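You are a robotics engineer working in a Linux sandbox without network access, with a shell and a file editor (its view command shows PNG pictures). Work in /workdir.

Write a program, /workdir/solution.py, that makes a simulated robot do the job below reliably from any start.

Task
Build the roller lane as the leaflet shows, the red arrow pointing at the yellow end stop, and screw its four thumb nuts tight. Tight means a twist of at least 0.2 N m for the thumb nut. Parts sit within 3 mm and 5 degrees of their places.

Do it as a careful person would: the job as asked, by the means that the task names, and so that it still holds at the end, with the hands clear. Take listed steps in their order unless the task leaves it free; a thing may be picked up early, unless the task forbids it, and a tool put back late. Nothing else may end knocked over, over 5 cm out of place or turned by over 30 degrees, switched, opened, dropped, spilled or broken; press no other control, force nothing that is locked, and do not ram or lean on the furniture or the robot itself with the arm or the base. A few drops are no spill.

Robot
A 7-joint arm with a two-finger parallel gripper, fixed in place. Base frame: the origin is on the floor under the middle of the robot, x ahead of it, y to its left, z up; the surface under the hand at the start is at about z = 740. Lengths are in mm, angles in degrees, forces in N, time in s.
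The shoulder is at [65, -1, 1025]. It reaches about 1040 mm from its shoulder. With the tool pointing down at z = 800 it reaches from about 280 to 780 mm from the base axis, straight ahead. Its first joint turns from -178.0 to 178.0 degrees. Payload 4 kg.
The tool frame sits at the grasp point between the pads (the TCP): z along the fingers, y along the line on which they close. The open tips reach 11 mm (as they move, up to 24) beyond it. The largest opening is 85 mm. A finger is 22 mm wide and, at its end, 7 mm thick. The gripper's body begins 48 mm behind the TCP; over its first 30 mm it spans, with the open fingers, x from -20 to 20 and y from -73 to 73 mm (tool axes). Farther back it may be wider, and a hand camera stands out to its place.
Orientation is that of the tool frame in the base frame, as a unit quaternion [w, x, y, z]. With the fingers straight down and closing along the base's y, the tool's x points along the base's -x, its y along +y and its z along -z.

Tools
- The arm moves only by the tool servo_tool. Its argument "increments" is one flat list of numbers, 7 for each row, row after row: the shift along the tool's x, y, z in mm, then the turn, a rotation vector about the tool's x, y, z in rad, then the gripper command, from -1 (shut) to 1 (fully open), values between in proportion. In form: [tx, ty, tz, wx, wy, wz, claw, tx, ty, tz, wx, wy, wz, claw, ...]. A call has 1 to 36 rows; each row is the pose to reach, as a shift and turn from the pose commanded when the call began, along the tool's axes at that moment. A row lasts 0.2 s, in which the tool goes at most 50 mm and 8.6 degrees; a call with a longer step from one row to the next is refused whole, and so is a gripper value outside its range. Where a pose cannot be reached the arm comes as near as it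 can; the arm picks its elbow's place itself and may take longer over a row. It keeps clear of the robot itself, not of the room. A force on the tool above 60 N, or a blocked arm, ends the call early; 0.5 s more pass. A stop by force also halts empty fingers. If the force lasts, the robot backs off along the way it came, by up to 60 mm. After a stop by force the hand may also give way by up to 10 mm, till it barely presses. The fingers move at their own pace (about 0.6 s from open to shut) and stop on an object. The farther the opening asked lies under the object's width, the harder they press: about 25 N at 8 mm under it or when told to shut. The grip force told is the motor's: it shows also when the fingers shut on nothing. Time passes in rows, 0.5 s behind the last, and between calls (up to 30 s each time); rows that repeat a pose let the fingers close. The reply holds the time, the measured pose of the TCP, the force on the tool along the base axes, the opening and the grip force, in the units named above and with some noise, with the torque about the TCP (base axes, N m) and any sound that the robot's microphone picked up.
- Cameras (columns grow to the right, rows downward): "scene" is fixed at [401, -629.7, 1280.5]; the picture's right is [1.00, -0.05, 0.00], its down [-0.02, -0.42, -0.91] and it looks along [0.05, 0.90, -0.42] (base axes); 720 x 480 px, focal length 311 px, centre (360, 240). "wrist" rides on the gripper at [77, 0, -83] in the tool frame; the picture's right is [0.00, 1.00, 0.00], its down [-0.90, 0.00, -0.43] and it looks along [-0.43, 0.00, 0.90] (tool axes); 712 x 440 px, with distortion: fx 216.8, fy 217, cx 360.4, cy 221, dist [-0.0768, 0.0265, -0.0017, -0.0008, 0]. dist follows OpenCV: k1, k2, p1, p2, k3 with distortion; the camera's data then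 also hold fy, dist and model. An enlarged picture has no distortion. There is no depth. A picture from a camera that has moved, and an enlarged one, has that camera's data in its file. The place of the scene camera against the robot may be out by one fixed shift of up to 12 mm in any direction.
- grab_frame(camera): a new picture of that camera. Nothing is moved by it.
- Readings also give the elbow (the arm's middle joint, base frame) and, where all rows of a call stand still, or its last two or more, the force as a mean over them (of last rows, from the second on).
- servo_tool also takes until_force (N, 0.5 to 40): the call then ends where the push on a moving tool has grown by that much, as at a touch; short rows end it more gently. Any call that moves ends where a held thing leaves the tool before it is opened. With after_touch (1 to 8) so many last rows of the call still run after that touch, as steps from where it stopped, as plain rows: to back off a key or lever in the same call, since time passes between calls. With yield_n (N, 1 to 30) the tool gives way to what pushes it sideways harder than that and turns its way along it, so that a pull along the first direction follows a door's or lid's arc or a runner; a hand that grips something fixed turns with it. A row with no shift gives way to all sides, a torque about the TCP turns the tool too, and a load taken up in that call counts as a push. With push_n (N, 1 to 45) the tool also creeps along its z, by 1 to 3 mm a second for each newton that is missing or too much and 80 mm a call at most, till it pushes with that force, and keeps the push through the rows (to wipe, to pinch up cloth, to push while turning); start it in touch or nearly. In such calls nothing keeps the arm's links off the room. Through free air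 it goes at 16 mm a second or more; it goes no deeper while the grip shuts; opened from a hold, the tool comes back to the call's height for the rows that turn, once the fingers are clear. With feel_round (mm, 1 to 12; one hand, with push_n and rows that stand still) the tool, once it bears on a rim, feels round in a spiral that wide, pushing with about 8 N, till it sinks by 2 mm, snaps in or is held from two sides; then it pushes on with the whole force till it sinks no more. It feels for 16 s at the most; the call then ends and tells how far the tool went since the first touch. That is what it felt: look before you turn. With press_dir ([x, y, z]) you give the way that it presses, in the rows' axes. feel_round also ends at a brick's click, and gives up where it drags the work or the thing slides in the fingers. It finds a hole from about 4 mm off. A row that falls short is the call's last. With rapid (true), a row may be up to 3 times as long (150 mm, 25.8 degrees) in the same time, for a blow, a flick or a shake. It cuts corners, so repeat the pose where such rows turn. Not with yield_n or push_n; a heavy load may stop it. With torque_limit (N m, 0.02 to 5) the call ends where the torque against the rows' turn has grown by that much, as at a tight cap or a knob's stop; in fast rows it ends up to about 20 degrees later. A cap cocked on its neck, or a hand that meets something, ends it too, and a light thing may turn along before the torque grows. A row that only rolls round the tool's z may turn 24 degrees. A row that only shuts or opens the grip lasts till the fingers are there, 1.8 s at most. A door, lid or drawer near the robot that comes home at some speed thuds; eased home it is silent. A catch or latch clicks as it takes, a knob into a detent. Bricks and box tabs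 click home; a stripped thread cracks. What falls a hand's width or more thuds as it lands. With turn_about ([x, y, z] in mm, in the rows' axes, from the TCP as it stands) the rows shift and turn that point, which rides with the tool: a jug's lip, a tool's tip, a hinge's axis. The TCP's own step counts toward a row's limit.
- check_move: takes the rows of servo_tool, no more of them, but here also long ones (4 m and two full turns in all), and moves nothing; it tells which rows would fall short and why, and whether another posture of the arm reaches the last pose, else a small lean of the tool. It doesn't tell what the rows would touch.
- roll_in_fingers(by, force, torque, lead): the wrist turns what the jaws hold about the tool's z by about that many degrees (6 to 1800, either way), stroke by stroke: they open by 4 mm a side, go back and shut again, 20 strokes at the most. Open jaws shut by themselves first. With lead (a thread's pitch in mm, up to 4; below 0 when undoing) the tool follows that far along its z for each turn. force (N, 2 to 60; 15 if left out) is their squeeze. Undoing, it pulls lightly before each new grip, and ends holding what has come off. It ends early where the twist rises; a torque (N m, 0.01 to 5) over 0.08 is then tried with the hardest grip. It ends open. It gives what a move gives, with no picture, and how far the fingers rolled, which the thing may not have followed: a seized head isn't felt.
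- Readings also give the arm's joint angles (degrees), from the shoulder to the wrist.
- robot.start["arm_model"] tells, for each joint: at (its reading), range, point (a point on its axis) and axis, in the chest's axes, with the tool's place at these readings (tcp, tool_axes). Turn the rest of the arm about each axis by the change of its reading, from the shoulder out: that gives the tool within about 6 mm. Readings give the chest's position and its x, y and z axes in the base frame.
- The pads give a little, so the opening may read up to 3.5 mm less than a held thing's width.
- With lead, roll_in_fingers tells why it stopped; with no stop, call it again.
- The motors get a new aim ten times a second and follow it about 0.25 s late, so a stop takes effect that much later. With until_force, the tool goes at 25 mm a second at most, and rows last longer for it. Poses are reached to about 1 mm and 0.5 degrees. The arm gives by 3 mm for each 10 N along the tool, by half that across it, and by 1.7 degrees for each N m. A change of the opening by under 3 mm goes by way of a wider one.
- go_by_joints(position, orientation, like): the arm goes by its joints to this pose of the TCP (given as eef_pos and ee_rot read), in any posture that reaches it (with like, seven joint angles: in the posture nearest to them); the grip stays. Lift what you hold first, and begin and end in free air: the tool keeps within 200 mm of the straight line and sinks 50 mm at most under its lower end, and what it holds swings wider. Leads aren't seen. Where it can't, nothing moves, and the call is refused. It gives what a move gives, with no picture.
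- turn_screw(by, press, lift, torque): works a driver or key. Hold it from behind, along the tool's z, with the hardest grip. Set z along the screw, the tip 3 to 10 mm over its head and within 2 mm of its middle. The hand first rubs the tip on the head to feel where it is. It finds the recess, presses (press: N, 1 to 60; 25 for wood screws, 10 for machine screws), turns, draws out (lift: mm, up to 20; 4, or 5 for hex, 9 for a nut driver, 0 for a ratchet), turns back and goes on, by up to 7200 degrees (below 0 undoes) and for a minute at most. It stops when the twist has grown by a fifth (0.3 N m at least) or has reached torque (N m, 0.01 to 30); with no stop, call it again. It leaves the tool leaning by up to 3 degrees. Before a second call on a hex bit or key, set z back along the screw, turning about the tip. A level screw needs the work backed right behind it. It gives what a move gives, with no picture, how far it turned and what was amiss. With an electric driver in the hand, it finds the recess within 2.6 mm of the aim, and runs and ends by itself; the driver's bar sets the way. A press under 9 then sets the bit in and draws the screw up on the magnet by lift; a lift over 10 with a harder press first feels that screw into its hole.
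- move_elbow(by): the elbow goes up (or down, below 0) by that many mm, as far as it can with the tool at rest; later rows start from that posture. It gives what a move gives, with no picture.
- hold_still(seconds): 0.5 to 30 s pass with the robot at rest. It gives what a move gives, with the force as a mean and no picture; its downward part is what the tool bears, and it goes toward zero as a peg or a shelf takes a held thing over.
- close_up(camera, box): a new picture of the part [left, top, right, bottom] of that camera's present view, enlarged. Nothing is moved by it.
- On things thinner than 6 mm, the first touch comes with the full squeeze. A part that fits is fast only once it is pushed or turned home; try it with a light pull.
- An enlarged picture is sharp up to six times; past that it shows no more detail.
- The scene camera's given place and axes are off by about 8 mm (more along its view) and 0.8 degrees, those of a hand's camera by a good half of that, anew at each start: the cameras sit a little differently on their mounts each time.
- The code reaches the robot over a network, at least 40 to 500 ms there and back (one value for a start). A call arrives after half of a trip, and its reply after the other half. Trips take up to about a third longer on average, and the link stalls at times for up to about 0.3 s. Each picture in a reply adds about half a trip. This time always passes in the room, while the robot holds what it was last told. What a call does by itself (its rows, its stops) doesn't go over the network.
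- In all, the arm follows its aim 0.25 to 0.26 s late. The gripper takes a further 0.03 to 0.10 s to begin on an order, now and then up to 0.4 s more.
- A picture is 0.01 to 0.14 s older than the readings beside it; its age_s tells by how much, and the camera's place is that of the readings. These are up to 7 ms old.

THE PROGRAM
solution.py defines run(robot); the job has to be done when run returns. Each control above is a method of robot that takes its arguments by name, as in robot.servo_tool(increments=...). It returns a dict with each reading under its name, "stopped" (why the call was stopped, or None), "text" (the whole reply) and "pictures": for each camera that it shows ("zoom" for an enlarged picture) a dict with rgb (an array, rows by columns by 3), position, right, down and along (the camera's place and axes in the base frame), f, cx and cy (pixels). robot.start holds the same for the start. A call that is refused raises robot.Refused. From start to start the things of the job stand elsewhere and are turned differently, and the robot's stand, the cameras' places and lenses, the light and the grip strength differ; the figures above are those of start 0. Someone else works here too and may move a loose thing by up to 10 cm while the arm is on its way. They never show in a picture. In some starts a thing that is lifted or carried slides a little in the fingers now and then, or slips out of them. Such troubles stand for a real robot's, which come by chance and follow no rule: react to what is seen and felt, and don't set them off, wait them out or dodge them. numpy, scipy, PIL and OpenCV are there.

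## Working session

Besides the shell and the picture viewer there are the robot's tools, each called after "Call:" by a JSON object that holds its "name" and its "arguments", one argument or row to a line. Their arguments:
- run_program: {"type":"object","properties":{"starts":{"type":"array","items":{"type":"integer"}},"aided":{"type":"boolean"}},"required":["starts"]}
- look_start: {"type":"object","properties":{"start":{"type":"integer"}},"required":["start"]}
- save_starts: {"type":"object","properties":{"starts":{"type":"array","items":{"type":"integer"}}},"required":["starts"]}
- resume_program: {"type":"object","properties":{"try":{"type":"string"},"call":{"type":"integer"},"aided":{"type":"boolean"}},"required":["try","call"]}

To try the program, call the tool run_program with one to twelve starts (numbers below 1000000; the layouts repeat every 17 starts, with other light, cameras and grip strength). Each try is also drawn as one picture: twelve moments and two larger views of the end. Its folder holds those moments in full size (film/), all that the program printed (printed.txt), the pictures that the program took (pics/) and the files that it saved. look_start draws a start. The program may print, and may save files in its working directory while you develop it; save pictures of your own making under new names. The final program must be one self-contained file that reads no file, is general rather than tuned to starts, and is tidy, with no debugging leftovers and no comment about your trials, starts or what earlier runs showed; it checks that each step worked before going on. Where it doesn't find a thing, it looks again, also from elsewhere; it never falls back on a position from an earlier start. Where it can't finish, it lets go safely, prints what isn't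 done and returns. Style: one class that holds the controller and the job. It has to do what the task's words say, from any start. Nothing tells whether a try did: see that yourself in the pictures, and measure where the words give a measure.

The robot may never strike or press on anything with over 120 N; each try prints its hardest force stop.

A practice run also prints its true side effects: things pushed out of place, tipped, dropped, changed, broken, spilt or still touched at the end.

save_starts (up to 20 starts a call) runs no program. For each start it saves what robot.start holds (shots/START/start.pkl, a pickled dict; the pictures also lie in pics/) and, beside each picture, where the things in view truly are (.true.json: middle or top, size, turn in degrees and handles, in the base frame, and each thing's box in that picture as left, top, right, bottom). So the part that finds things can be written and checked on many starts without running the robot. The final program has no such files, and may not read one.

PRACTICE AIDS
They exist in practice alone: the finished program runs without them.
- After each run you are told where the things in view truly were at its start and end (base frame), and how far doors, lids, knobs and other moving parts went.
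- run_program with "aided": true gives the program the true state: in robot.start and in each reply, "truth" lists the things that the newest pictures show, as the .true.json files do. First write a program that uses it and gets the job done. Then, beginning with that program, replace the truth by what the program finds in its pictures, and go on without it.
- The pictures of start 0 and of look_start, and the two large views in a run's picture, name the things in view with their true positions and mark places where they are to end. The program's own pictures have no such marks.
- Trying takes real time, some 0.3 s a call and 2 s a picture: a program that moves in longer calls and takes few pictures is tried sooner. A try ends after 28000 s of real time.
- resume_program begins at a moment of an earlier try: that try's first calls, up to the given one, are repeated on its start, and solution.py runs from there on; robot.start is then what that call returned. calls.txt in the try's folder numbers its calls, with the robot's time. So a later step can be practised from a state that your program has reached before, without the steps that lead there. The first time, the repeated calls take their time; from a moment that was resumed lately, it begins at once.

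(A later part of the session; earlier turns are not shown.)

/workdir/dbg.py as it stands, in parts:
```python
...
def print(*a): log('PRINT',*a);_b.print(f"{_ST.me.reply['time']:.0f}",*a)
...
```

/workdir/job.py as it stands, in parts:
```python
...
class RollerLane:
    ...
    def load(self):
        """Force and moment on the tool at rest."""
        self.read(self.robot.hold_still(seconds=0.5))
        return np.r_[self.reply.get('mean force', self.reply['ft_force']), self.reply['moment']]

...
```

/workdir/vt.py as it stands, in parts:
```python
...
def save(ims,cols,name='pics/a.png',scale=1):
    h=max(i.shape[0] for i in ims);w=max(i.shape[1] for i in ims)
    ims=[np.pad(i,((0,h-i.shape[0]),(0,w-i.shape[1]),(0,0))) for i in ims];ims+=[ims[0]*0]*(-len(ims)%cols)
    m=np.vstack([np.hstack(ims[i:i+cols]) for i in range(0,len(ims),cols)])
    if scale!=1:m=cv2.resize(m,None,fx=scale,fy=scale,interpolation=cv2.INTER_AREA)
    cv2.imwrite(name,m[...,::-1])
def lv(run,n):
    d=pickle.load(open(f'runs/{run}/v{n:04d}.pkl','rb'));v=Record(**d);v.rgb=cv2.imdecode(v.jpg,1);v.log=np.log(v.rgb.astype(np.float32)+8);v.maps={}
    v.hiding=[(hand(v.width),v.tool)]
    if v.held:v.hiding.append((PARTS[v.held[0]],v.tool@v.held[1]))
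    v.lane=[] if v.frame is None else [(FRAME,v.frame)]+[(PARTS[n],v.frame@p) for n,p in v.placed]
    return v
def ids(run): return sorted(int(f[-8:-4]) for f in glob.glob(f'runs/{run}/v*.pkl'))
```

```bash
cd /workdir && cat job.py
```

```text
# ------------------------------------------------------------------ the job

class Trouble(Exception):
    """A step did not work out."""


class RollerLane:
    """Finds the frame and its parts with the hand camera and builds the lane."""

    def __init__(self, robot):
        self.robot = robot
        self.read(robot.start)
        self.aim, self.opening = self.tool, 85.0
        picture = robot.start['pictures']['wrist']
        self.camera = Record(mount=inv(self.tool) @ self.camera_pose(picture), f=picture['f'],
                             centre=np.array([picture['cx'], picture['cy']]),
                             size=np.array(picture['rgb'].shape[1::-1]), fix=np.eye(4), shift=np.zeros(3))
        self.mat, self.table = None, 740.0
        self.frame = self.leaflet = self.held = None
        self.loose = {name: [] for name in PARTS}
        self.placed, self.ruled_out, self.last_seen = [], [], None

    # -------------------------------------------------------------- moving

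    def read(self, reply):
        self.reply, self.width, self.joints = reply, reply['width'], np.array(reply['joint angles'])
        self.tool = pose(*reply['eef_pos'])
        self.tool[:3, :3] = Rotation.from_quat(np.roll(reply['ee_rot'], -1)).as_matrix()

    def send(self, poses, trim=True, **guards):
        """Runs the tool through the poses and tells whether it came to the last.

        With trim, most of what the tool falls short of is made up for in the next move.
        """
        poses = list(poses) + [poses[-1]]
        for first in range(0, len(poses), 36):
            rows = np.array([np.r_[unpose(inv(self.aim) @ T), self.opening / 42.5 - 1]
                             for T in poses[first:first + 36]])
            rows[:, 3:6] = np.radians(rows[:, 3:6])
            self.read(self.robot.servo_tool(increments=rows.ravel().tolist(), **guards))
            goal = poses[first + len(rows) - 1]
            miss = unpose(inv(goal) @ self.tool)
            arrived = not self.reply['stopped'] and norm(miss[:3]) < 10 and norm(miss[3:]) < 4
            self.aim = goal @ pose(*miss * trim * (0.7 if norm(miss[:3]) < 2 else 1)) if arrived else self.tool
            self.check_hold()
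            if not arrived:
                return False
        return True

    def line(self, goal, step=30.0, **options):
        """Moves the tool straight to the pose, by so many mm a row."""
        shift, turn = np.split(unpose(inv(self.aim) @ goal), 2)
        count = int(max(norm(shift) / step, norm(turn) / 7)) + 1
        return self.send([self.aim @ pose(*np.r_[shift, turn] * k / count) for k in range(1, count + 1)], **options)

    def settle(self, goal, within=0.7):
        """Goes to the pose and corrects till the tool is there."""
        for _ in range(4):
            if not self.line(goal, 15):
                return False
            miss = unpose(inv(goal) @ self.tool)
            if norm(miss[:2]) < within and abs(miss[2]) < 1.5 and norm(miss[3:]) < 0.45:
                break
        return True

    def grip(self, opening):
        self.opening = float(np.clip(opening, 0, 85))
        rows = [0, 0, 0, 0, 0, 0, self.opening / 42.5 - 1] * 2
        self.read(self.robot.servo_tool(increments=rows))

    def load(self):
        """Force and moment on the tool at rest."""
        self.read(self.robot.hold_still(seconds=0.5))
        return np.r_[self.reply.get('mean force', self.reply['ft_force']), self.reply['moment']]

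    def things(self):
        """All that is known to be on the bench, with its pose."""
        return [(PARTS[name], at) for name, poses in self.loose.items() for at in poses] + self.fixtures()

    def fixtures(self):
        lane = [] if self.frame is None else [(assembly(self.placed), self.frame)]
        return lane + self.leaflets()

    def leaflets(self):
        return [] if self.leaflet is None else [(LEAFLET, self.leaflet @ LEAN)]

    def clearance(self, points, things):
        nearest = 50.0
        for thing, at in things:
            local = carry(inv(at), points)
            low = np.min([middle - half for middle, half, _ in thing.solids], 0) - nearest
            high = np.max([middle + half for middle, half, _ in thing.solids], 0) + nearest
            local = local[((local > low) & (local < high)).all(-1)]
            nearest = distance(thing.solids, local).min(initial=nearest)
        return nearest

    def body(self):
        """Points on the hand and on what it holds, in the tool frame."""
        points = skin(hand(self.opening), 12)
        if self.held:
            points = np.vstack([points, carry(self.held.at, skin(self.held.thing, 12))])
        return points

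    def safe_height(self, T):
        """The tool's height, turned like this, at which all it carries passes over the lane."""
        return self.table + 122 - (self.body() @ T[2, :3]).min()

    def travel(self, goal):
        """Up, across by way of a radius that keeps clear of the leaflet, and down to the pose."""
        start, end = to_polar(self.aim), to_polar(goal)
        up, over = start.copy(), end.copy()
        up[2], over[2] = max(start[2], self.safe_height(self.aim)), max(end[2], self.safe_height(goal))
        body, routes = self.body(), []
        for radius in (None, 620, 520, 420, 340):
            corners = [start, up, over, end]
            if radius:
                corners[2:2] = [np.r_[c[0], min(c[1], radius), c[2:]] for c in (up, over)]
            path = [T for a, b in zip(corners, corners[1:]) for T in self.leg(a, b)] or [goal]
            room = self.clearance(carry(np.array(path[::2]), body), self.leaflets())
            routes.append((len(path) / 10 + max(map(strain, path)) / 10 + max(45 - room, 0), path))
            if room >= 45 and routes[-1][0] < 10:
                break
        if not self.send(min(routes, key=lambda route: route[0])[1]):
            self.line(pose(z=15) @ self.aim)
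            raise Trouble('the hand was stopped on its way')

    @staticmethod
    def leg(a, b):
        change = abs(b - a)
        length = norm([np.radians(change[0]) * max(a[1], b[1]), change[1], change[2]])
        turn = norm([b[0] - a[0] + b[3] - a[3], change[4] + change[5]]) + 0.05 * change[3]
        count = int(np.ceil(max(length / 40, turn / 7.5) - 0.02))
        return [from_polar(*a + (b - a) * k / count) for k in range(1, count + 1)]

    def rise(self):
        self.line(pose(z=max(self.safe_height(self.aim) - self.aim[2, 3], 0)) @ self.aim)

    def straighten_arm(self):
        """Brings the elbow back up when it has wandered aside."""
        joints = joints_for(self.aim)
        if joints is not None and (abs(self.joints - joints)[[0, 2, 4, 6]] > 30).any():
            self.rise()
            self.swing(self.aim)

    def swing(self, goal):
        orientation = np.roll(Rotation.from_matrix(goal[:3, :3]).as_quat(), 1)
        try:
            self.read(self.robot.go_by_joints(position=goal[:3, 3].tolist(), orientation=orientation.tolist(),
                                              like=joints_for(goal).tolist()))
        except self.robot.Refused:
            return
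        self.aim = self.tool

    # -------------------------------------------------------------- looking

    @staticmethod
    def camera_pose(picture):
        T = pose(*picture['position'])
        T[:3, :3] = Rotation.from_matrix(np.c_[picture['right'], picture['down'], picture['along']]).as_matrix()
        return T

    def look(self, points=None, box=(0, 0, 1, 1)):
        """A picture of that share of the hand camera's view, or just wide enough for the points."""
        size = self.camera.size
        middle, zoom = size * np.add(box[:2], box[2:]) / 2, box[2] - box[0]
        if points is not None:
            eye = Record(pose=self.tool @ self.camera.mount @ self.camera.fix, f=self.camera.f,
                         centre=self.camera.centre)
            pixels = np.clip(project(eye, points), 0, size)
            middle = (pixels.min(0) + pixels.max(0)) / 2
            zoom = np.clip(1.1 * (np.ptp(pixels, axis=0) / size).max(), 0.2, 1)
        corner = np.clip(middle - zoom * size / 2, 0, size * (1 - zoom))
        box = np.round(np.r_[corner, corner + zoom * size]).astype(int).tolist()
        picture = self.robot.close_up(camera='wrist', box=box)['pictures']['zoom']
        view = Record(rgb=picture['rgb'], log=np.log(picture['rgb'].astype(np.float32) + 8), maps={},
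                      told=self.camera_pose(picture), f=float(picture['f']), tool=self.tool,
                      centre=np.float32([picture['cx'], picture['cy']]), mat=self.mat,
                      size=np.array(picture['rgb'].shape[1::-1]), hiding=[(hand(self.width), self.tool)])
        if self.held:
            view.hiding.append((self.held.thing, self.tool @ self.held.at))
        self.correct([view])
        return view

    def look_at(self, thing, at, margin):
        corners = np.vstack([middle + (half + (margin, margin, 0)) * grid(*[(-1, 1)] * 3)
                             for middle, half, _ in thing.solids])
        return self.look(carry(at, corners))

    def correct(self, views):
        for view in views:
            view.pose = pose(*-self.camera.shift) @ view.told @ self.camera.fix

    def pictures_from(self, stand):
        """A wide picture and two enlarged ones from that pose."""
        self.opening = 85.0
        self.travel(stand)
        return [self.look(box=box) for box in ((0, 0, 1, 1), (0.25, 0, 0.75, 0.5), (0.25, 0.36, 0.75, 0.86))]

    def ease(self, T):
        """A cost for looking from this pose, which grows near the arm's limits and the leaflet."""
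        return strain(T) + max(40 - self.clearance(carry(T, self.body()), self.leaflets()), 0)

    def stand_over(self, spot, turns=(0, -45, 45, -90, 90)):
        """A pose with the camera right above the spot."""
        stands = []
        for turn, height in product(turns, (170, 240, 310)):
            T = attitude(heading(spot - SHOULDER[:2]) + 180 + turn, 15)
            T[:3, 3] = np.r_[spot - (T @ self.camera.mount)[:2, 3], self.table + height]
            stands.append(T)
        return min(stands, key=lambda T: self.ease(T) + abs(T[2, 3] - self.table - 240) / 20)

    def survey(self, again):
        """Pictures of the whole bench from above, the second time from other places."""
        azimuths = [70, 33, -3, -40] if again else [85, 50, 15, -20, -55]
        side = 1 if to_polar(self.aim)[0] > 15 else -1
        stands = [from_polar(azimuth, *((470, 1000, 0, 28, 0) if again else (400, 1035, 0, 31, 0)))
                  for azimuth in azimuths[::side]]
        stands += [self.stand_over(np.array([310, side * y]), [90]) for y in (-200, 120)]
        views = [view for stand in stands for view in self.pictures_from(stand)]
        if self.mat is None:
            self.mat = mat_colour(views)
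        for view in views:
            view.mat = self.mat
        return views

    def search(self, name):
        """Looks for such a part, first where one was last seen, then all over the bench."""
        last = self.aim[:2, 3] if self.last_seen is None else self.last_seen
        spots = [spot for spot in grid([310, 520, 730], [-650, -400, -150, 100, 350, 560])
                 if self.clearance(np.r_[spot, self.table + 120][None], self.leaflets()) > 40]
        for turns, least in (((0, -45, 45, -90, 90), 0.45), ((-90, -130), 0.3)):
            for spot in [last] + sorted(spots, key=lambda spot: norm(spot - last)):
                stand = self.stand_over(spot, turns)
                if self.ease(stand) < 30:
                    self.straighten_arm()
                    self.find_parts(self.pictures_from(stand), [name], least)
                if self.loose[name]:
                    return
        self.ruled_out = []
        raise Trouble(f'no loose {name} was found')

    def sightings(self, views, thing, least=0.45):
        """Where the pictures show such a thing, the likeliest first."""
        found = []
        for view in views:
            for colour, at in candidates(view, thing, self.table):
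                if colour > least and self.hidden(view.pose, thing, at) < 0.5:
                    fits = [fit_edges([view], thing, at_height(view, at, self.table + rest),
                                      [4, 4, 0, 0, 0, 3 * bool(thing.radius)]) for rest in thing.rests]
                    at, contrast, _ = max(fits, key=lambda fit: fit[1])
                    found.append((colour * contrast, at))
        distinct = []
        for score, at in sorted(found, key=lambda f: -f[0]):
            if score > 0.55 * least and not any(covers(thing, other, at[None, :3, 3])[0] for other in distinct):
                distinct.append(at)
        return distinct

    def hidden(self, camera, thing, at):
        """The share of the thing that the lane or the leaflet hides from a camera at that pose."""
        points = carry(at, thing.inside)[:, None]
        rays = points + np.linspace(0, 0.8, 50)[:, None] * (camera[:3, 3] - points)
        blocked = np.zeros(len(points), bool)
        for other, where in self.fixtures():
            blocked |= distance(other.solids, carry(inv(where), rays)).min(1) < 2
        return blocked.mean()

    def find_leaflet(self, views, frame):
        behind = frame @ pose(about_z=180 * (frame[:2, 1] @ frame[:2, 3] < 0))
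        best = behind @ pose(y=240)
        for x, y, turn, step in ((200, 150, 45, 10), (12, 12, 4, 3)):
            poses = best @ pose(*grid(span(x, 1.5 * step), span(y, step), [0], [0], [0], span(turn, step / 3)).T)
            score = sum(colour_score(view, LEAFLET, poses @ LEAN) for view in views[::3])
            best = poses[score.argmax()]
        self.leaflet = best

    def find_parts(self, views, names, least=0.45):
        """Adds to the list of loose parts; what is surely one thing is not taken for another."""
        for name in sorted(names, key=lambda n: (PARTS[n].colour in ('steel', 'white'), -PARTS[n].radius)):
            thing = PARTS[name]
            wanted = len(dict(STEPS)[name]) - sum(name == other for other, _ in self.placed)
            for at in self.sightings(views, thing, least):
                core, things = carry(at, thing.inside * (0.6, 0.5, 1)), self.things()
                taken = np.mean([self.clearance(point[None], things) < 3 for point in core[::2]]) > 0.4
                wrong = any(other == name and norm(spot - at[:2, 3]) < 12 for other, spot in self.ruled_out)
                if len(self.loose[name]) < wanted and not taken and not wrong:
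                    self.loose[name].append(at)

    def frame_views(self, frame, stands):
        """Pictures of the frame from above it, with the hand turned and tilted."""
        azimuth, radius = to_polar(frame)[:2]
        views = []
        for yaw, pitch, height in stands:
            options = [from_polar(azimuth, radius - back, self.table + height, yaw, pitch, 0)
                       for back in (0, 30, 60, 90)]
            self.travel(min(options, key=lambda T: self.ease(T) + norm(T[:2, 3] - frame[:2, 3]) / 20))
< truncated lines 298-337 >
...   if contrast > 0.55:
            self.frame, self.table = frame, frame[2, 3]
        return contrast > 0.55

    def get_bearings(self):
        """Finds the frame, the leaflet and the parts."""
        azimuth, radius, height = to_polar(self.aim)[:3]
        self.line(pose(z=max(1060 - height, 0)) @ self.aim)
        self.swing(from_polar(np.clip(azimuth, -55, 85), 400, 1060, 0, 31, 0))
        for attempt in range(4):
            views = self.survey(attempt % 2)
            for arrow in self.sightings(views, ARROW)[:1]:
                self.find_leaflet(views, arrow)
                if self.calibrate(arrow):
                    self.correct(views)
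                    self.find_leaflet(views, self.frame)
                    self.find_parts(views, PARTS)
                    return
            self.leaflet = None
        raise Trouble('the frame was not found')

    def frame_in_place(self, view):
        """Whether the picture shows the frame where it was."""
        at, contrast, _ = fit_edges([view], assembly(self.placed), self.frame, [1, 1, 0, 0, 0, 0.3])
        moved = unpose(inv(self.frame) @ at)
        return contrast > 0.48 and norm(moved[:2]) + 2.5 * abs(moved[5]) < 2.5

    def measure_frame(self):
        """Measures the frame anew, searching for it if it has been moved."""
        lane = assembly(self.placed)
        for _ in range(3):
            views = self.frame_views(self.frame, [(60, 20, 215), (0, 15, 200), (-60, 20, 215)])
            frame, contrast, _ = fit_edges(views, lane, self.frame, [2, 2, 0, 0, 0, 1])
            if contrast > 0.55:
                self.frame = frame
                return
            for half, step, turn in ((120, 6, 25), (7, 1.5, 3)):
                offsets = grid(span(half, step), span(half, step), [0], [0], [0], span(turn, step / 2.5))
                self.frame = search_edges(views[1], lane, self.frame, offsets, blur=0.6 * step, most=1)[0]
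        raise Trouble('the frame is no longer to be seen')

    # -------------------------------------------------------------- picking

    @staticmethod
    def grasp(thing, turn, pitch, roll):
        """The tool's pose in the part's frame. A strip is taken off its middle so that one hole stays in view."""
        depth = 8 - 11 * abs(np.sin(np.radians(pitch)))
        return (pose(z=thing.tips + 8, about_z=turn) @ pose(-46 * (thing.form == 'strip'), about_x=roll)
                @ pose(z=-depth, about_y=pitch) @ DOWN @ pose(z=-reach(thing.width)))

    def plan_grasp(self, thing, at, turn=None):
        """The easiest way to take the part that keeps the hand clear of all else."""
        round_part = thing.form == 'sleeve'
        turns = range(0, 360, 15 if round_part else 180)
        rolls = (0, -8, 8, -16, 16, -24, 24) if thing.form in ('plate', 'roller') else (0,)
        opening = thing.width + (26 if thing.form == 'plate' else 12)
        fingers = skin(hand(opening), 5)
        others = [(other, where) for other, where in self.things()
                  if other is not thing or not covers(thing, at, where[None, :3, 3])[0]]
        options = []
        for angles in product(turns, (0, -10, 10, -20, 20, -30, 30), rolls):
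            tool = at @ self.grasp(thing, *angles)
            cost = strain(tool) + strain(pose(z=110) @ tool) + abs(angles[1]) / 2 + abs(angles[2])
            if turn is not None:
                cost += 10 * (abs(to_polar(tool)[3] - turn) > 10)
            options.append(Record(cost=cost, tool=tool, angles=angles, opening=opening))
        best = None
        for option in sorted(options, key=lambda o: o.cost):
            if best and option.cost >= best.cost:
                break
            points = carry(option.tool, fingers)
            room = min(self.clearance(points, others), points[:, 2].min() - self.table + 7)
            option.cost += max(8 - room, 0) ** 2 / 2
            option.cost += 12 * self.hidden(pose(z=45) @ option.tool @ self.camera.mount, thing, at)
            best = option if not best or option.cost < best.cost else best
        return best

    def find_exactly(self, name, at, earlier=()):
        """The exact pose of the loose part that should lie about there, and the picture of it."""
        thing = PARTS[name]
        view = self.look_at(thing, at, 10 if earlier else 25)
        view.hiding += self.fixtures()
        found = locate([*earlier, view], thing, at, self.table, 0.4 if earlier else 1)
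        in_sight = not earlier or self.hidden(view.pose, thing, at) < 0.3
        if in_sight and (fit_edges([view], thing, found.at, [1, 1, 0, 0, 0, 0])[1] < 0.45 or found.colour < 0.2):
            self.ruled_out.append((name, at[:2, 3]))
            raise Trouble(f'the {name} is not where it was seen')
        return found.at, view

    def pick(self, name):
        """Takes one part of this kind from the bench."""
        thing = PARTS[name]
        if not self.loose[name]:
            self.search(name)
        self.straighten_arm()
        plans = [self.plan_grasp(thing, at) for at in self.loose[name]]
        choice = int(np.argmin([plan.cost + norm(plan.tool[:2, 3]) / 50 for plan in plans]))
        at, plan = self.loose[name].pop(choice), plans[choice]
        self.last_seen, self.opening = at[:2, 3], 70.0
        for _ in range(3):
            self.travel(pose(z=150 if thing.form == 'strip' else 110) @ plan.tool)
            at, far = self.find_exactly(name, at)
            looked, plan = plan, self.plan_grasp(thing, at, to_polar(self.aim)[3])
            if norm(unpose(inv(looked.tool) @ plan.tool)[3:]) < 12:
                break
        back = -plan.tool[:3, 2] if plan.angles[2] else np.array([0, 0, 1])
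        self.opening = plan.opening
        self.line(pose(*back * 45) @ plan.tool)
        at, _ = self.find_exactly(name, at, [far])
        tool = at @ self.grasp(thing, *plan.angles)
        self.settle(pose(*back * 28) @ tool, 1.0)
        if self.line(tool, 5, until_force=6) or self.tool[2, 3] < tool[2, 3] + 2:
            self.grip(0)
        if self.opening or abs(self.width - thing.width) > 2.5:
            self.grip(plan.opening)
            self.line(pose(*back * 45) @ tool)
            raise Trouble(f'the fingers did not get the {name}')
        off = (inv(tool) @ self.tool)[:3, 3]
        self.held = Record(name=name, thing=thing, origin=at,
                           at=pose(-off[0], 0, -off[2]) @ inv(self.grasp(thing, *plan.angles[:2], 0)))
        self.line(pose(*back * 45) @ self.aim, 12)

    def check_hold(self):
        if self.held and abs(self.width - self.held.thing.width) > 3.5:
            name, self.last_seen = self.held.name, (self.tool @ self.held.at)[:2, 3]
            self.held, self.ruled_out = None, []
            raise Trouble(f'the {name} slipped out of the fingers')

    def measure_hold(self):
        """Looks how the part lies between the fingers and allows for it if it has slid."""
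        held, long = self.held, bool(self.held.thing.radius)
        at, pads = self.tool @ held.at, self.tool @ pose(z=reach(self.width) - 6)
        view = self.look_at(held.thing, at, 12)
        view.hiding = view.hiding[:1]
        offsets = grid(span(9, 1), [0], span(6, 1), [0], span(4 * long, 1), [0])
        fits = []
        for guess in [at] + search_edges(view, held.thing, at, offsets, pads, 0.7):
            found, contrast, _ = fit_edges([view], held.thing, guess, [1.5, 0.3, 1.5, 0, long, 0.1 * long], pads)
            slide = unpose(inv(pads) @ found @ inv(at) @ pads) * (1, 0, 1, 0, 1, 0)
            fits.append((contrast - 0.02 * norm(slide), slide))
        score, slide = max(fits, key=lambda fit: fit[0])
        if score > 0.4 and norm(slide) > 1.8:
            held.at = inv(self.tool) @ pads @ pose(*slide) @ inv(pads) @ at
        return score, slide

    def let_go(self):
        self.grip(self.held.thing.width + 8)
        self.held = None

    def put_back(self):
        """Sets the held part down where it came from."""
        held = self.held
        down = held.origin @ inv(held.at)
        self.travel(pose(z=30) @ down)
        self.line(pose(z=-3) @ down, 3, until_force=4)
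        self.let_go()
        self.rise()
        self.loose[held.name].append(held.origin)

    # -------------------------------------------------------------- fitting

    def plan_place(self, place):
        """The place, turned the way that suits the hand best."""
        thing, fingers = self.held.thing, skin(hand(self.held.thing.width + 8), 5)

        def cost(turned):
            tool = self.frame @ turned @ inv(self.held.at)
            room = self.clearance(carry(tool, fingers), self.things())
            return strain(tool) + strain(pose(z=80) @ tool) + max(8 - room, 0) ** 2 / 2

        return min((place @ pose(about_z=turn) for turn in range(0, 360, 30 if thing.form == 'sleeve' else 180)),
                   key=cost)

    def over(self, place, height):
        """The tool's pose that has the held part so far above its place."""
        return self.frame @ place @ pose(z=height) @ inv(self.held.at)

    def jiggle(self, place, height, size):
        """Circles the held part about the place, so that it slides off an edge that it rests on."""
        k = np.arange(1, 31) / 30
        swell = size * np.minimum(2 * np.sin(np.pi * k), 1)
        turn = swell * np.sin(4 * np.pi * k) * 0.35 * bool(self.held.thing.radius)
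        circles = pose(swell * np.cos(6 * np.pi * k), swell * np.sin(6 * np.pi * k), about_z=turn)
        self.send([self.over(place @ T, height) for T in circles], trim=False)

    def lower(self, place, end, seat):
        """Lowers the part to that height or onto its seat, jiggling it under a light push where it catches."""
        strip, goal = self.held.thing.form == 'strip', end - 2.5 * seat
        for size in (1.3, 1.9, 2.6, 3.4, None):
            self.line(self.over(place, goal), 3, trim=False, until_force=6 if strip else 12)
            load = self.load() - self.held.load
            now = unpose(inv(self.frame @ place) @ self.tool @ self.held.at)
            caught = strip and not seat and (abs(load[3:] @ self.tool[:3, 1]) > 0.15 or load[2] > 3)
            if now[2] < end + (3 if seat else 1.5) and not caught:
                return
            if size:
                self.jiggle(place, max(goal, now[2] - 2.5), size)
        raise Trouble(f'the {self.held.name} does not go in')

    def insert(self, place):
        """Brings the held part into its place and lets go of it."""
        thing = self.held.thing
        place = self.plan_place(place)
        tip, thread, ledge = np.array([STUD_TIP, THREAD_START, THREAD_END]) - place[2, 3]
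        clear = {'plate': 35, 'roller': 22}.get(thing.form, tip)
        self.travel(self.over(place, clear + 30))
        if not self.frame_in_place(self.look()):
            self.measure_frame()
            self.travel(self.over(place, clear + 30))
        self.line(self.over(place, clear + 12))
        self.measure_hold()
        self.settle(self.over(place, clear + 4))
        self.held.load = self.load()
        for height in (tip - 6, ledge - 4) if thing.form == 'strip' else ():
            self.lower(place, height, seat=False)
        self.lower(place, thread if self.held.name == 'thumb nut' else 0, seat=True)
        self.let_go()

    def screw(self, place):
        """Runs the nut down its stud with long turns of the wrist, then tightens it."""
        nut = PARTS['thumb nut']
        centre = (self.frame @ place)[:3, 3] + (0, 0, 4.5 + reach(nut.width))
        azimuth, radius, height = to_polar(pose(*centre))[:3]

        def wind(yaw, sink=0.0, **guards):
            now = to_polar(self.aim)
            count = int(abs(yaw - now[3]) / 22) + 1
            return self.send([from_polar(azimuth, radius, height - sink * k / count,
                                         now[3] + (yaw - now[3]) * k / count, 0, 0)
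                              for k in range(1, count + 1)], **guards)

        self.grip(nut.width + 12)
        self.line(from_polar(azimuth, radius, height, to_polar(self.aim)[3], 0, 0), 10)
        for _ in range(14):
            wind(115)
            self.settle(from_polar(azimuth, radius, height, 115, 0, 0))
            self.grip(nut.width - 5)
            turned = wind(-115, THREAD_PITCH * 230 / 360, torque_limit=0.12)
            self.grip(nut.width + 10)
            if not turned:
                break
        wind(60)
        self.settle(from_polar(azimuth, radius, height, 60, 0, 0))
        for _ in range(3):
            self.read(self.robot.roll_in_fingers(by=360, force=15, torque=NUT_TORQUE, lead=THREAD_PITCH))
            self.aim, self.opening = self.tool, nut.width + 10
            if 'torque asked' in (self.reply['stopped'] or ''):
                return
        raise Trouble('the thumb nut does not get tight')

    def seen_in_place(self, name, place):
        thing, at = PARTS[name], self.frame @ place
        self.opening = 70.0
        self.line(pose(z=40) @ self.aim, 15)
        self.line(pose(z=50) @ self.aim)
        view = self.look_at(thing, at, 15)
        view.hiding += self.fixtures()
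        long = bool(thing.radius)
        found, contrast, _ = fit_edges([view], thing, at, [2, 2, 2, 0, long, long])
        return contrast > 0.4

    def recover(self):
        """Frees the hand after a step that failed."""
        try:
            self.rise()
            if self.held:
                self.put_back()
        except Trouble as trouble:
            print(f'{trouble}')

    def fit(self, name, place):
        """Puts one part in its place, with a few more tries where a step fails."""
        for _ in range(8):
            try:
                self.pick(name)
                self.insert(place)
                if name == 'thumb nut':
                    self.screw(place)
                self.line(pose(z=25) @ self.aim, 10)
                if not self.seen_in_place(name, place):
                    raise Trouble(f'the {name} is not seen in its place')
                self.placed.append((name, place))
                return
            except Trouble as trouble:
                print(f'{trouble}')
                self.recover()
        raise Trouble(f'the {name} could not be fitted')

    def build(self):
        try:
            self.get_bearings()
            for name, places in STEPS:
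                if name in ('keeper strip', 'spacer', 'thumb nut'):
                    self.measure_frame()
                for place in places:
                    self.fit(name, place)
            print('The lane is built and its four nuts are tight.')
        except Trouble as trouble:
            left = [name for name, places in STEPS for _ in places][len(self.placed):]
            print(f'Stopped: {trouble}. Not done: {", ".join(left)}.')
        self.rise()
        self.travel(from_polar(to_polar(self.aim)[0], 400, 1000, 0, 0, 0))


def run(robot):
    RollerLane(robot).build()
```

```bash
cd /workdir && sed -n 294,342p job.py; cat dbg.py vt.py a8.py a9.py
```

```text
        for yaw, pitch, height in stands:
            options = [from_polar(azimuth, radius - back, self.table + height, yaw, pitch, 0)
                       for back in (0, 30, 60, 90)]
            self.travel(min(options, key=lambda T: self.ease(T) + norm(T[:2, 3] - frame[:2, 3]) / 20))
            self.load()
            views.append(self.look_at(FRAME, frame @ pose(z=-20), -40))
        return views

    def calibrate(self, arrow):
        """Measures the frame and how the camera sits on the hand, first by the arrow, then by all edges."""
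        views = self.frame_views(arrow, [(90, -20, 160), (90, 25, 195), (0, 0, 180), (0, 22, 160),
                                         (-90, 25, 195), (-90, -20, 160)])
        told = np.concatenate([view.told[:3, 3] - view.tool[:3, 3] for view in views])
        mixing = np.vstack([np.c_[view.tool[:3, :3], np.eye(3)] for view in views])
        self.camera.shift = np.linalg.lstsq(mixing, told, rcond=None)[0][3:]
        self.correct(views)
        corners, seen = np.array(ARROW_SHAPE), []
        for view in views:
            for _, at in candidates(view, ARROW, self.table, arrow[:3, 3], 25, 1):
                at = fit_edges([view], ARROW, at, [3, 3, 5, 0, 0, 3])[0]
                seen.append((view, project(view, carry(at, corners))))
        if len(seen) < len(views) - 1:
            return False

        def misses(x):
            self.camera.fix = pose(*x[:6])
            self.correct(views)
            points = carry(arrow @ pose(*x[6:9], about_z=x[9]), corners)
            pixels = [(project(view, points) - found).ravel() for view, found in seen]
            return np.concatenate(pixels + [x[:3] / 10, x[3:6] / 2])

        x = np.zeros(10)
        for _ in range(4):
            slope = np.array([misses(x + d) - misses(x - d) for d in 0.1 * np.eye(10)]).T / 0.2
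            x -= np.linalg.lstsq(slope, misses(x), rcond=None)[0]
        if misses(x).std() > 1:
            self.camera.fix = np.eye(4)
            return False
        frame = arrow @ pose(*x[6:9], about_z=x[9])
        for _ in range(3):
            frame, contrast, fix = fit_edges(views, FRAME, frame, [2, 2, 2, 0, 0, 1], mount_slack=[3, 3, 3, 1, 1, 1])
            self.camera.fix = self.camera.fix @ fix
            self.correct(views)
        if contrast > 0.55:
            self.frame, self.table = frame, frame[2, 3]
        return contrast > 0.55

    def get_bearings(self):
        """Finds the frame, the leaflet and the parts."""


# ---- development hooks
import pickle as _pk, traceback as _tb, builtins as _b, time as _time
np.set_printoptions(precision=2,suppress=True,linewidth=250)
_LOG=open('log.txt','w');_ST=Record(n=0,me=None,truth=None,depth=0)
def log(*a): _b.print(f"{_ST.me.reply['time'] if _ST.me else 0:.0f}",' '.join(' '.join(str(x) for x in a).split()),file=_LOG,flush=True)
def print(*a): log('PRINT',*a);_b.print(f"{_ST.me.reply['time']:.0f}",*a)
def _u(T): return unpose(T).round(1)
def _tr(name,near):
    t=_ST.truth
    if not t:return None
    t=[x for x in (t['things'] if isinstance(t,dict) else t) if x['name']==name]
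    if not t:return None
    x=min(t,key=lambda x:norm(np.array(x['centre'])-near));return x if norm(np.array(x['centre'])-near)<150 else None
def _mid(thing,at):
    lo=np.min([m-h for m,h,_ in thing.solids],0);hi=np.max([m+h for m,h,_ in thing.solids],0);return carry(at,((lo+hi)/2)[None])[0]
def _err(name,at,axes=None):
    c=_mid(PARTS[name],at);x=_tr(name,c)
    if not x:return ''
    return f"TRUE-off {((at if axes is None else axes)[:3,:3].T@(x['centre']-c)).round(1)} tilt {x.get('tilt')}"
class _Rob:
    def __init__(s,r): s._r=r
    def __getattr__(s,k):
        f=getattr(s._r,k)
        if k in('start','Refused'):return f
        def g(**kw):
            o=f(**kw);_ST.n+=1
            if k=='close_up':_ST.truth=o.get('truth')
            elif o.get('stopped') or 'sound' in o['text'] or 'heard' in o['text']: log('   !',k,o.get('stopped') and o['stopped'][:70],[l for l in o['text'].split('\n') if 'sound' in l or 'heard' in l])
            return o
        return g
_fe=fit_edges
def fit_edges(views,thing,at,*a,**k):
    r=_fe(views,thing,at,*a,**k);_ST.last=(r[1],_u(inv(at)@r[0]));return r
_lo=locate
def locate(views,thing,at,*a):
    f=_lo(views,thing,at,*a);name=[n for n in PARTS if PARTS[n] is thing][0]
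    log('  locate',[v.id for v in views],f'{f.contrast:.2f} {f.colour:.2f}',_u(f.at)[[0,1,2,5]],'moved',_u(inv(at)@f.at)[[0,1,2,5]],_err(name,f.at));return f
class Dbg(RollerLane):
    def look(s,*a,**k):
        v=super().look(*a,**k);v.id=_ST.n;v.truth_=_ST.truth
        d={k:x for k,x in vars(v).items() if k not in('log','maps','rgb','hiding')}
        d.update(jpg=cv2.imencode('.jpg',v.rgb,[1,97,cv2.IMWRITE_JPEG_SAMPLING_FACTOR,cv2.IMWRITE_JPEG_SAMPLING_FACTOR_444])[1],width=s.width,truth=_ST.truth,frame=s.frame,table=s.table,leaflet=s.leaflet,placed=list(s.placed),held=s.held and (s.held.name,s.held.at),fix=s.camera.fix,shift=s.camera.shift,t=s.reply['time'])
        _pk.dump(d,open(f'v{v.id:04d}.pkl','wb'));return v
    def send(s,poses,*a,**k):
        r=None
        try: r=super().send(poses,*a,**k);return r
        finally: log('    mv',len(poses),poses[-1][:3,3].round(1),'miss',_u(inv(poses[-1])@s.tool),r,'F',s.reply['ft_force'],s.reply['moment'],'w',s.width,s.joints.round().astype(int))
    def check_hold(s):
        h=s.held
        try: super().check_hold()
        except Trouble:
            log('  LOST at',_u(s.tool@h.at)[:3],'from',_u(h.origin)[:3],'call',_ST.n);raise
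    def search(s,n):
        log('  search',n,s.last_seen);super().search(n)
    def jiggle(s,p,h,size):
        log('  jiggle',f'{h:.1f}',size);super().jiggle(p,h,size)
    def load(s):
        r=super().load();log('    load',r.round(2));return r
    def swing(s,g):
        j=s.joints;super().swing(g);log('swing',j.round(),s.joints.round())
    def calibrate(s,a):
        r=super().calibrate(a);x=_tr('lane frame',a[:3,3]);log('calibrate',r,_ST.last[0],_u(s.camera.fix),s.camera.shift,s.frame is not None and _u(s.frame),x and (x['centre'],x['yaw']));return r
    def find_parts(s,v,names,*a):
        super().find_parts(v,names,*a);log('parts',v[0].id,{n[:3]:[a[:2,3].round().astype(int).tolist() for a in s.loose[n]] for n in names})
        if len(names)==1 and v[0].truth_:
            t=v[0].truth_;log('   truth',[(x['centre'],x.get('yaw'),x.get('tilt')) for x in (t['things'] if isinstance(t,dict) else t) if x['name']==names[0]])
    def frame_in_place(s,v):
        r=super().frame_in_place(v);log('  frame_in_place',v.id,r,f'{_ST.last[0]:.2f}',_ST.last[1][[0,1,5]]);return r
    def measure_frame(s):
        f=s.frame;super().measure_frame();x=_tr('lane frame',f[:3,3]);log('measure_frame',_ST.n,f'{_ST.last[0]:.2f}',_u(inv(f)@s.frame)[[0,1,5]],_u(s.frame)[[0,1,5]],x and (x['centre'],x['yaw']))
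    def measure_hold(s,*a):
        h=s.held.at;r=super().measure_hold(*a);p=pose(z=reach(s.width)-6)
        log('  hold',_ST.n,f'{r[0]:.2f}','seen',r[1][[0,2,4]].round(1),'APPLIED'*(h is not s.held.at),_err(s.held.name,s.tool@h,s.tool),'w',s.width);return r
    def plan_grasp(s,thing,at,turn=None):
        p=super().plan_grasp(thing,at,turn)
        if turn is not None:log('  plan',p.angles,f'{p.cost:.0f}')
        return p
    def pick(s,n):
        log('PICK',n,'call',_ST.n);super().pick(n)
    def lower(s,place,*a,**k):
        t=s.reply['time'];super().lower(place,*a,**k);log('  lowered',np.round(a[:1],1),_u(inv(s.frame@place)@s.tool@s.held.at),f"{s.reply['time']-t:.0f}s")
    def screw(s,p):
        log('  screw call',_ST.n);super().screw(p);log('  screwed',s.reply.get('fingers rolled'),s.reply['stopped'])
    def seen_in_place(s,n,p):
        r=super().seen_in_place(n,p);log('  seen',_ST.n,r,f'{_ST.last[0]:.2f}',_ST.last[1],_err(n,s.frame@p));return r
def run(robot):
    me=_ST.me=Dbg(_Rob(robot))
    try: me.build()
    except Exception: log(_tb.format_exc());raise
from vis import *
import pickle,time,sys,glob
np.set_printoptions(precision=2,suppress=True,linewidth=200)
S=[17,20,22,23,25,28,31,33]
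def toolpose(p,q):
    T=np.eye(4);T[:3,3]=p;T[:3,:3]=Rotation.from_quat(np.roll(q,-1)).as_matrix();return T
def mk(v,corr=np.eye(4),bias=np.zeros(3),mat=None):
    T=np.eye(4);T[:3,:3]=Rotation.from_matrix(np.c_[v['right'],v['down'],v['along']]).as_matrix();T[:3,3]=v['position']-bias
    rgb=v['rgb'];tool=toolpose(v['tcp'],v['rot']) if 'tcp' in v else None
    return Record(rgb=rgb,log=np.log(rgb.astype(np.float32)+8),raw=T,pose=T@corr,f=float(v['f']),centre=np.float32([v['cx'],v['cy']]),size=np.array(rgb.shape[1::-1]),maps={},mat=mat,tool=tool,hiding=[(hand(v['width']),tool)] if tool is not None else [],truth=v.get('truth'),width=v.get('width'))
def ld(run,n,**k): return mk(pickle.load(open(f'{run}/{n}.pkl','rb')),**k)
def th(v,name):
    t=v.truth;t=t['things'] if isinstance(t,dict) else t
    return [x for x in t if x['name']==name]
def draw(v,thing,at,im=None,col=(0,255,255),hiding=()):
    im=v.rgb.copy() if im is None else im
    p,n,_=seen_edges(v,thing,at)
    for u in project(v,carry(at,p)): cv2.circle(im,(int(round(u[0]*16)),int(round(u[1]*16))),12,col,-1,cv2.LINE_AA,4)
    return im
def save(ims,cols,name='pics/a.png',scale=1):
    h=max(i.shape[0] for i in ims);w=max(i.shape[1] for i in ims)
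    ims=[np.pad(i,((0,h-i.shape[0]),(0,w-i.shape[1]),(0,0))) for i in ims];ims+=[ims[0]*0]*(-len(ims)%cols)
    m=np.vstack([np.hstack(ims[i:i+cols]) for i in range(0,len(ims),cols)])
    if scale!=1:m=cv2.resize(m,None,fx=scale,fy=scale,interpolation=cv2.INTER_AREA)
    cv2.imwrite(name,m[...,::-1])
def lv(run,n):
    d=pickle.load(open(f'runs/{run}/v{n:04d}.pkl','rb'));v=Record(**d);v.rgb=cv2.imdecode(v.jpg,1);v.log=np.log(v.rgb.astype(np.float32)+8);v.maps={}
    v.hiding=[(hand(v.width),v.tool)]
    if v.held:v.hiding.append((PARTS[v.held[0]],v.tool@v.held[1]))
    v.lane=[] if v.frame is None else [(FRAME,v.frame)]+[(PARTS[n],v.frame@p) for n,p in v.placed]
    return v
def ids(run): return sorted(int(f[-8:-4]) for f in glob.glob(f'runs/{run}/v*.pkl'))
from lane import *
import pickle,time,resource,sys,cProfile,pstats
import vt
class R:
    start=pickle.load(open('shots/3/start.pkl','rb'))
def mem(): return resource.getrusage(0).ru_maxrss//1024
me=RollerLane(R);r=sys.argv[1]
I=vt.ids(r);vs=[vt.lv(r,i) for i in I[:21]];v=vt.lv(r,I[27])
me.frame,me.leaflet,me.table,me.mat=v.frame,v.leaflet,v.table,v.mat;me.camera.fix,me.camera.shift=v.fix,v.shift
me.correct(vs)
for x in vs:x.mat=v.mat
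print('before',mem());t=time.process_time()
p=cProfile.Profile();p.enable();me.find_parts(vs,PARTS);p.disable()
print(time.process_time()-t,mem());pstats.Stats(p).sort_stats('cumtime').print_stats(14)
print({n[:3]:[a[:2,3].round().astype(int).tolist() for a in me.loose[n]] for n in PARTS})
from vt import *
ims=[]
for r,n in [('011_start13',86),('011_start13',120),('011_start13',62),('011_start8',147)]:
    v=lv(r,n);v.hiding=v.hiding[:1];ims.append(draw(v,PARTS[v.held[0]],v.tool@v.held[1]))
for r,n,T in [('011_start5',217,pose(568,154.8,759.6,about_z=43.5)),('011_start5',240,pose(566.7,-110.8,753.6,about_z=135.3))]:
    v=lv(r,n);ims.append(draw(v,PARTS['steel roller'],T))
save(ims,2)
```

```bash
cd /workdir && cat tab.txt | cut -c1-260 | head -60; free -m; nproc; df -h /workdir | tail -1; du -sh runs; ls runs
```

```text
== start 0 eef [175.9, 455.5, 990.8] [0.0, 0.0, 1.0, 0.0] scene [ 401.  -629.7 1280.5] [ 0.0451  0.9043 -0.4245] 311.1 (480, 720, 3) wrist 216.8 (440, 712, 3) [-0.0768  0.0265 -0.0017 -0.0008  0.    ] [-0.0, 0.0, 1024.8]
    brake roller [698.0, 42.0, 760.0] [28.0, 170.0, 28.0] 43.0 0 699 []
    brake roller [809.0, 143.0, 760.0] [28.0, 170.0, 28.0] 43.0 0 822 []
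    end stop [97.0, 635.0, 775.0] [22.0, 170.0, 70.0] 117.0 0 642 []
    entry plate [880.0, -67.0, 759.0] [22.0, 170.0, 39.0] -140.0 0 883 []
    guide rail [260.0, 585.0, 758.0] [310.0, 22.0, 12.0] 41.0 0 640 []
    keeper strip [295.0, 546.0, 756.0] [310.0, 16.0, 8.0] 41.0 0 621 []
    keeper strip [326.0, 510.0, 756.0] [310.0, 16.0, 8.0] 41.0 0 605 []
    lane frame [535.0, 309.0, 787.0] [368.0, 172.0, 95.0] -62.0 0 618 []
    spacer [207.0, 356.0, 751.0] [16.0, 16.0, 22.0] 175.0 0 412 []
    spacer [368.0, 161.0, 751.0] [16.0, 16.0, 22.0] 170.0 0 402 []
    spacer [371.0, 213.0, 751.0] [16.0, 16.0, 22.0] 6.0 0 428 []
    spacer [467.0, 58.0, 751.0] [16.0, 16.0, 22.0] -49.0 0 471 []
    steel roller [661.0, 8.0, 760.0] [28.0, 170.0, 28.0] 43.0 0 661 []
    steel roller [735.0, 76.0, 760.0] [28.0, 170.0, 28.0] 43.0 0 739 []
    steel roller [772.0, 110.0, 760.0] [28.0, 170.0, 28.0] 43.0 0 780 []
    steel roller [845.0, 177.0, 760.0] [28.0, 170.0, 28.0] 43.0 0 863 []
== start 1 eef [407.7, 241.7, 1097.2] [0.0, 0.0, 1.0, 0.0] scene [  58.6 -636.6 1434.2] [ 0.3829  0.5969 -0.7051] 310.4 (480, 720, 3) wrist 216.8 (440, 712, 3) [-0.0768  0.0265 -0.0017 -0.0008  0.    ] [-0.1, -0.1, 1025.0]
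    brake roller [479.0, -366.0, 760.0] [28.0, 170.0, 28.0] -15.0 0 603 []
    brake roller [624.0, -404.0, 760.0] [28.0, 170.0, 28.0] -15.0 0 743 []
    end stop [428.0, 517.0, 775.0] [22.0, 170.0, 70.0] 124.0 0 671 []
    entry plate [528.0, -582.0, 759.0] [22.0, 170.0, 39.0] 57.0 0 786 []
    guide rail [466.0, 280.0, 758.0] [310.0, 22.0, 12.0] 3.0 0 544 []
    keeper strip [468.0, 228.0, 756.0] [310.0, 16.0, 8.0] 3.0 0 521 []
    keeper strip [470.0, 180.0, 756.0] [310.0, 16.0, 8.0] 3.0 0 503 []
    lane frame [518.0, -65.0, 787.0] [368.0, 172.0, 95.0] 88.0 0 522 []
    spacer [280.0, -93.0, 751.0] [16.0, 16.0, 22.0] 113.0 0 295 []
    spacer [283.0, 63.0, 751.0] [16.0, 16.0, 22.0] -82.0 0 290 []
    spacer [385.0, 76.0, 751.0] [16.0, 16.0, 22.0] -116.0 0 392 []
    spacer [393.0, 34.0, 751.0] [16.0, 16.0, 22.0] -50.0 0 394 []
    steel roller [431.0, -353.0, 760.0] [28.0, 170.0, 28.0] -15.0 0 557 []
    steel roller [527.0, -379.0, 760.0] [28.0, 170.0, 28.0] -15.0 0 649 []
    steel roller [576.0, -391.0, 760.0] [28.0, 170.0, 28.0] -15.0 0 696 []
    steel roller [672.0, -416.0, 760.0] [28.0, 170.0, 28.0] -15.0 0 790 []
== start 2 eef [441.1, -129.7, 1051.2] [0.0, 0.001, 1.0, 0.0] scene [  65.  -645.8 1273.8] [ 0.668   0.1842 -0.721 ] 288.6 (480, 720, 3) wrist 216.8 (440, 712, 3) [-0.0768  0.0265 -0.0017 -0.0008  0.    ] [-0.0, 0.0, 1024.8]
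    brake roller [391.0, -520.0, 760.0] [28.0, 170.0, 28.0] 1.0 0 651 []
    brake roller [540.0, -518.0, 760.0] [28.0, 170.0, 28.0] 1.0 0 748 []
    end stop [469.0, 321.0, 775.0] [22.0, 170.0, 70.0] -59.0 0 568 []
    entry plate [363.0, -716.0, 759.0] [22.0, 170.0, 39.0] 48.0 0 803 []
    guide rail [530.0, 172.0, 758.0] [310.0, 22.0, 12.0] -2.0 0 557 []
    keeper strip [527.0, 72.0, 756.0] [310.0, 16.0, 8.0] -2.0 0 532 []
    keeper strip [529.0, 120.0, 756.0] [310.0, 16.0, 8.0] -2.0 0 542 []
    lane frame [487.0, -184.0, 787.0] [368.0, 172.0, 95.0] -82.0 0 521 []
    spacer [310.0, -64.0, 751.0] [16.0, 16.0, 22.0] 69.0 0 317 []
    spacer [314.0, 34.0, 751.0] [16.0, 16.0, 22.0] 77.0 0 316 []
    spacer [331.0, -199.0, 751.0] [16.0, 16.0, 22.0] 0.0 0 386 []
    spacer [344.0, 140.0, 751.0] [16.0, 16.0, 22.0] -37.0 0 371 []
    steel roller [341.0, -521.0, 760.0] [28.0, 170.0, 28.0] 1.0 0 623 []
    steel roller [441.0, -519.0, 760.0] [28.0, 170.0, 28.0] 1.0 0 681 []
    steel roller [490.0, -518.0, 760.0] [28.0, 170.0, 28.0] 1.0 0 713 []
    steel roller [590.0, -517.0, 760.0] [28.0, 170.0, 28.0] 1.0 0 784 []
== start 3 eef [206.5, -410.9, 1036.8] [0.0, 0.0, 1.0, 0.0] scene [ 401.8 -640.5 1269.7] [ 0.0813  0.4228 -0.9026] 255.9 (480, 720, 3) wrist 216.8 (440, 712, 3) [-0.0768  0.0265 -0.0017 -0.0008  0.    ] [-0.1, 0.0, 1024.7]
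    brake roller [395.0, -478.0, 760.0] [28.0, 170.0, 28.0] -7.0 0 620 []
    brake roller [544.0, -496.0, 760.0] [28.0, 170.0, 28.0] -7.0 0 736 []
    end stop [381.0, 367.0, 775.0] [22.0, 170.0, 70.0] 101.0 0 529 []
    entry plate [569.0, -643.0, 759.0] [22.0, 170.0, 39.0] -83.0 0 859 []
    guide rail [500.0, 215.0, 758.0] [310.0, 22.0, 12.0] 6.0 0 544 []
    keeper strip [506.0, 163.0, 756.0] [310.0, 16.0, 8.0] 6.0 0 532 []
    keeper strip [511.0, 115.0, 756.0] [310.0, 16.0, 8.0] 6.0 0 524 []
    lane frame [463.0, -170.0, 787.0] [368.0, 172.0, 95.0] 89.0 0 493 []
               total        used        free      shared  buff/cache   available
Mem:            3984         330        3513          13         364        3654
Swap:              0           0           0
2
/dev/vda        252G  2.8G   79G   4% /
1.4G	runs
002_start1
003_start4
004_start4
005_start4
006_start17
006_start20
006_start22
006_start23
006_start25
006_start28
006_start31
006_start33
007_start4
008_start4
009_start4
010_start1
010_start2
010_start3
011_start0
011_start10
011_start11
011_start12
011_start13
011_start14
011_start15
011_start5
011_start6
011_start7
011_start8
011_start9
```

```bash
cd /workdir && cat > b1.py <<'E'
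from vt import *
r=sys.argv[1];I=ids(r)
ims=[lv(r,i).rgb for i in I[:21:3]]
save(ims,3,scale=0.75)
print([lv(r,i).rgb.shape for i in I[:3]])
E
python b1.py 011_start5; ls runs/011_start5 | head -8; ls shots/5 shots/5/pics; python - <<'E'
import json
d=json.load(open('/workdir/shots/5/pics/000_scene.true.json')) if False else None
import glob
for f in glob.glob('/workdir/shots/5/**/*.true.json',recursive=True):
    d=json.load(open(f));t=d['things'] if isinstance(d,dict) else d
    print(f,[(x['name'],x['centre'],x.get('yaw')) for x in t]); 
    if isinstance(d,dict): print({k:v for k,v in d.items() if k!='things'})
    break
E
```

```text
[(443, 712, 3), (443, 712, 3), (443, 712, 3)]
calls.txt
film
film.png
log.txt
pics
printed.txt
solution.py
v0004.pkl
shots/5:
pics
start.pkl

shots/5/pics:
000_scene.json
000_scene.png
000_scene.true.json
000_wrist.json
000_wrist.png
000_wrist.true.json
/workdir/shots/5/pics/000_wrist.true.json [('lane frame', [464.0, 252.0, 787.0], -45.0), ('steel roller', [711.0, 66.0, 760.0], 57.0), ('steel roller', [595.0, -130.0, 754.0], -134.0), ('brake roller', [658.0, -19.0, 760.0], 57.0), ('steel roller', [765.0, 150.0, 760.0], 57.0), ('steel roller', [684.0, 24.0, 760.0], 57.0), ('brake roller', [738.0, 108.0, 760.0], 57.0), ('end stop', [159.0, 615.0, 775.0], -37.0), ('entry plate', [894.0, -58.0, 759.0], -49.0), ('spacer', [6.0, 512.0, 751.0], 104.0), ('spacer', [514.0, 451.0, 751.0], 35.0), ('keeper strip', [301.0, 444.0, 756.0], 45.0), ('guide rail', [207.0, 485.0, 758.0], 44.0), ('spacer', [549.0, 341.0, 751.0], -49.0), ('spacer', [664.0, 258.0, 751.0], -157.0), ('keeper strip', [267.0, 478.0, 756.0], 45.0)]
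{'time_s': 0.0}
```

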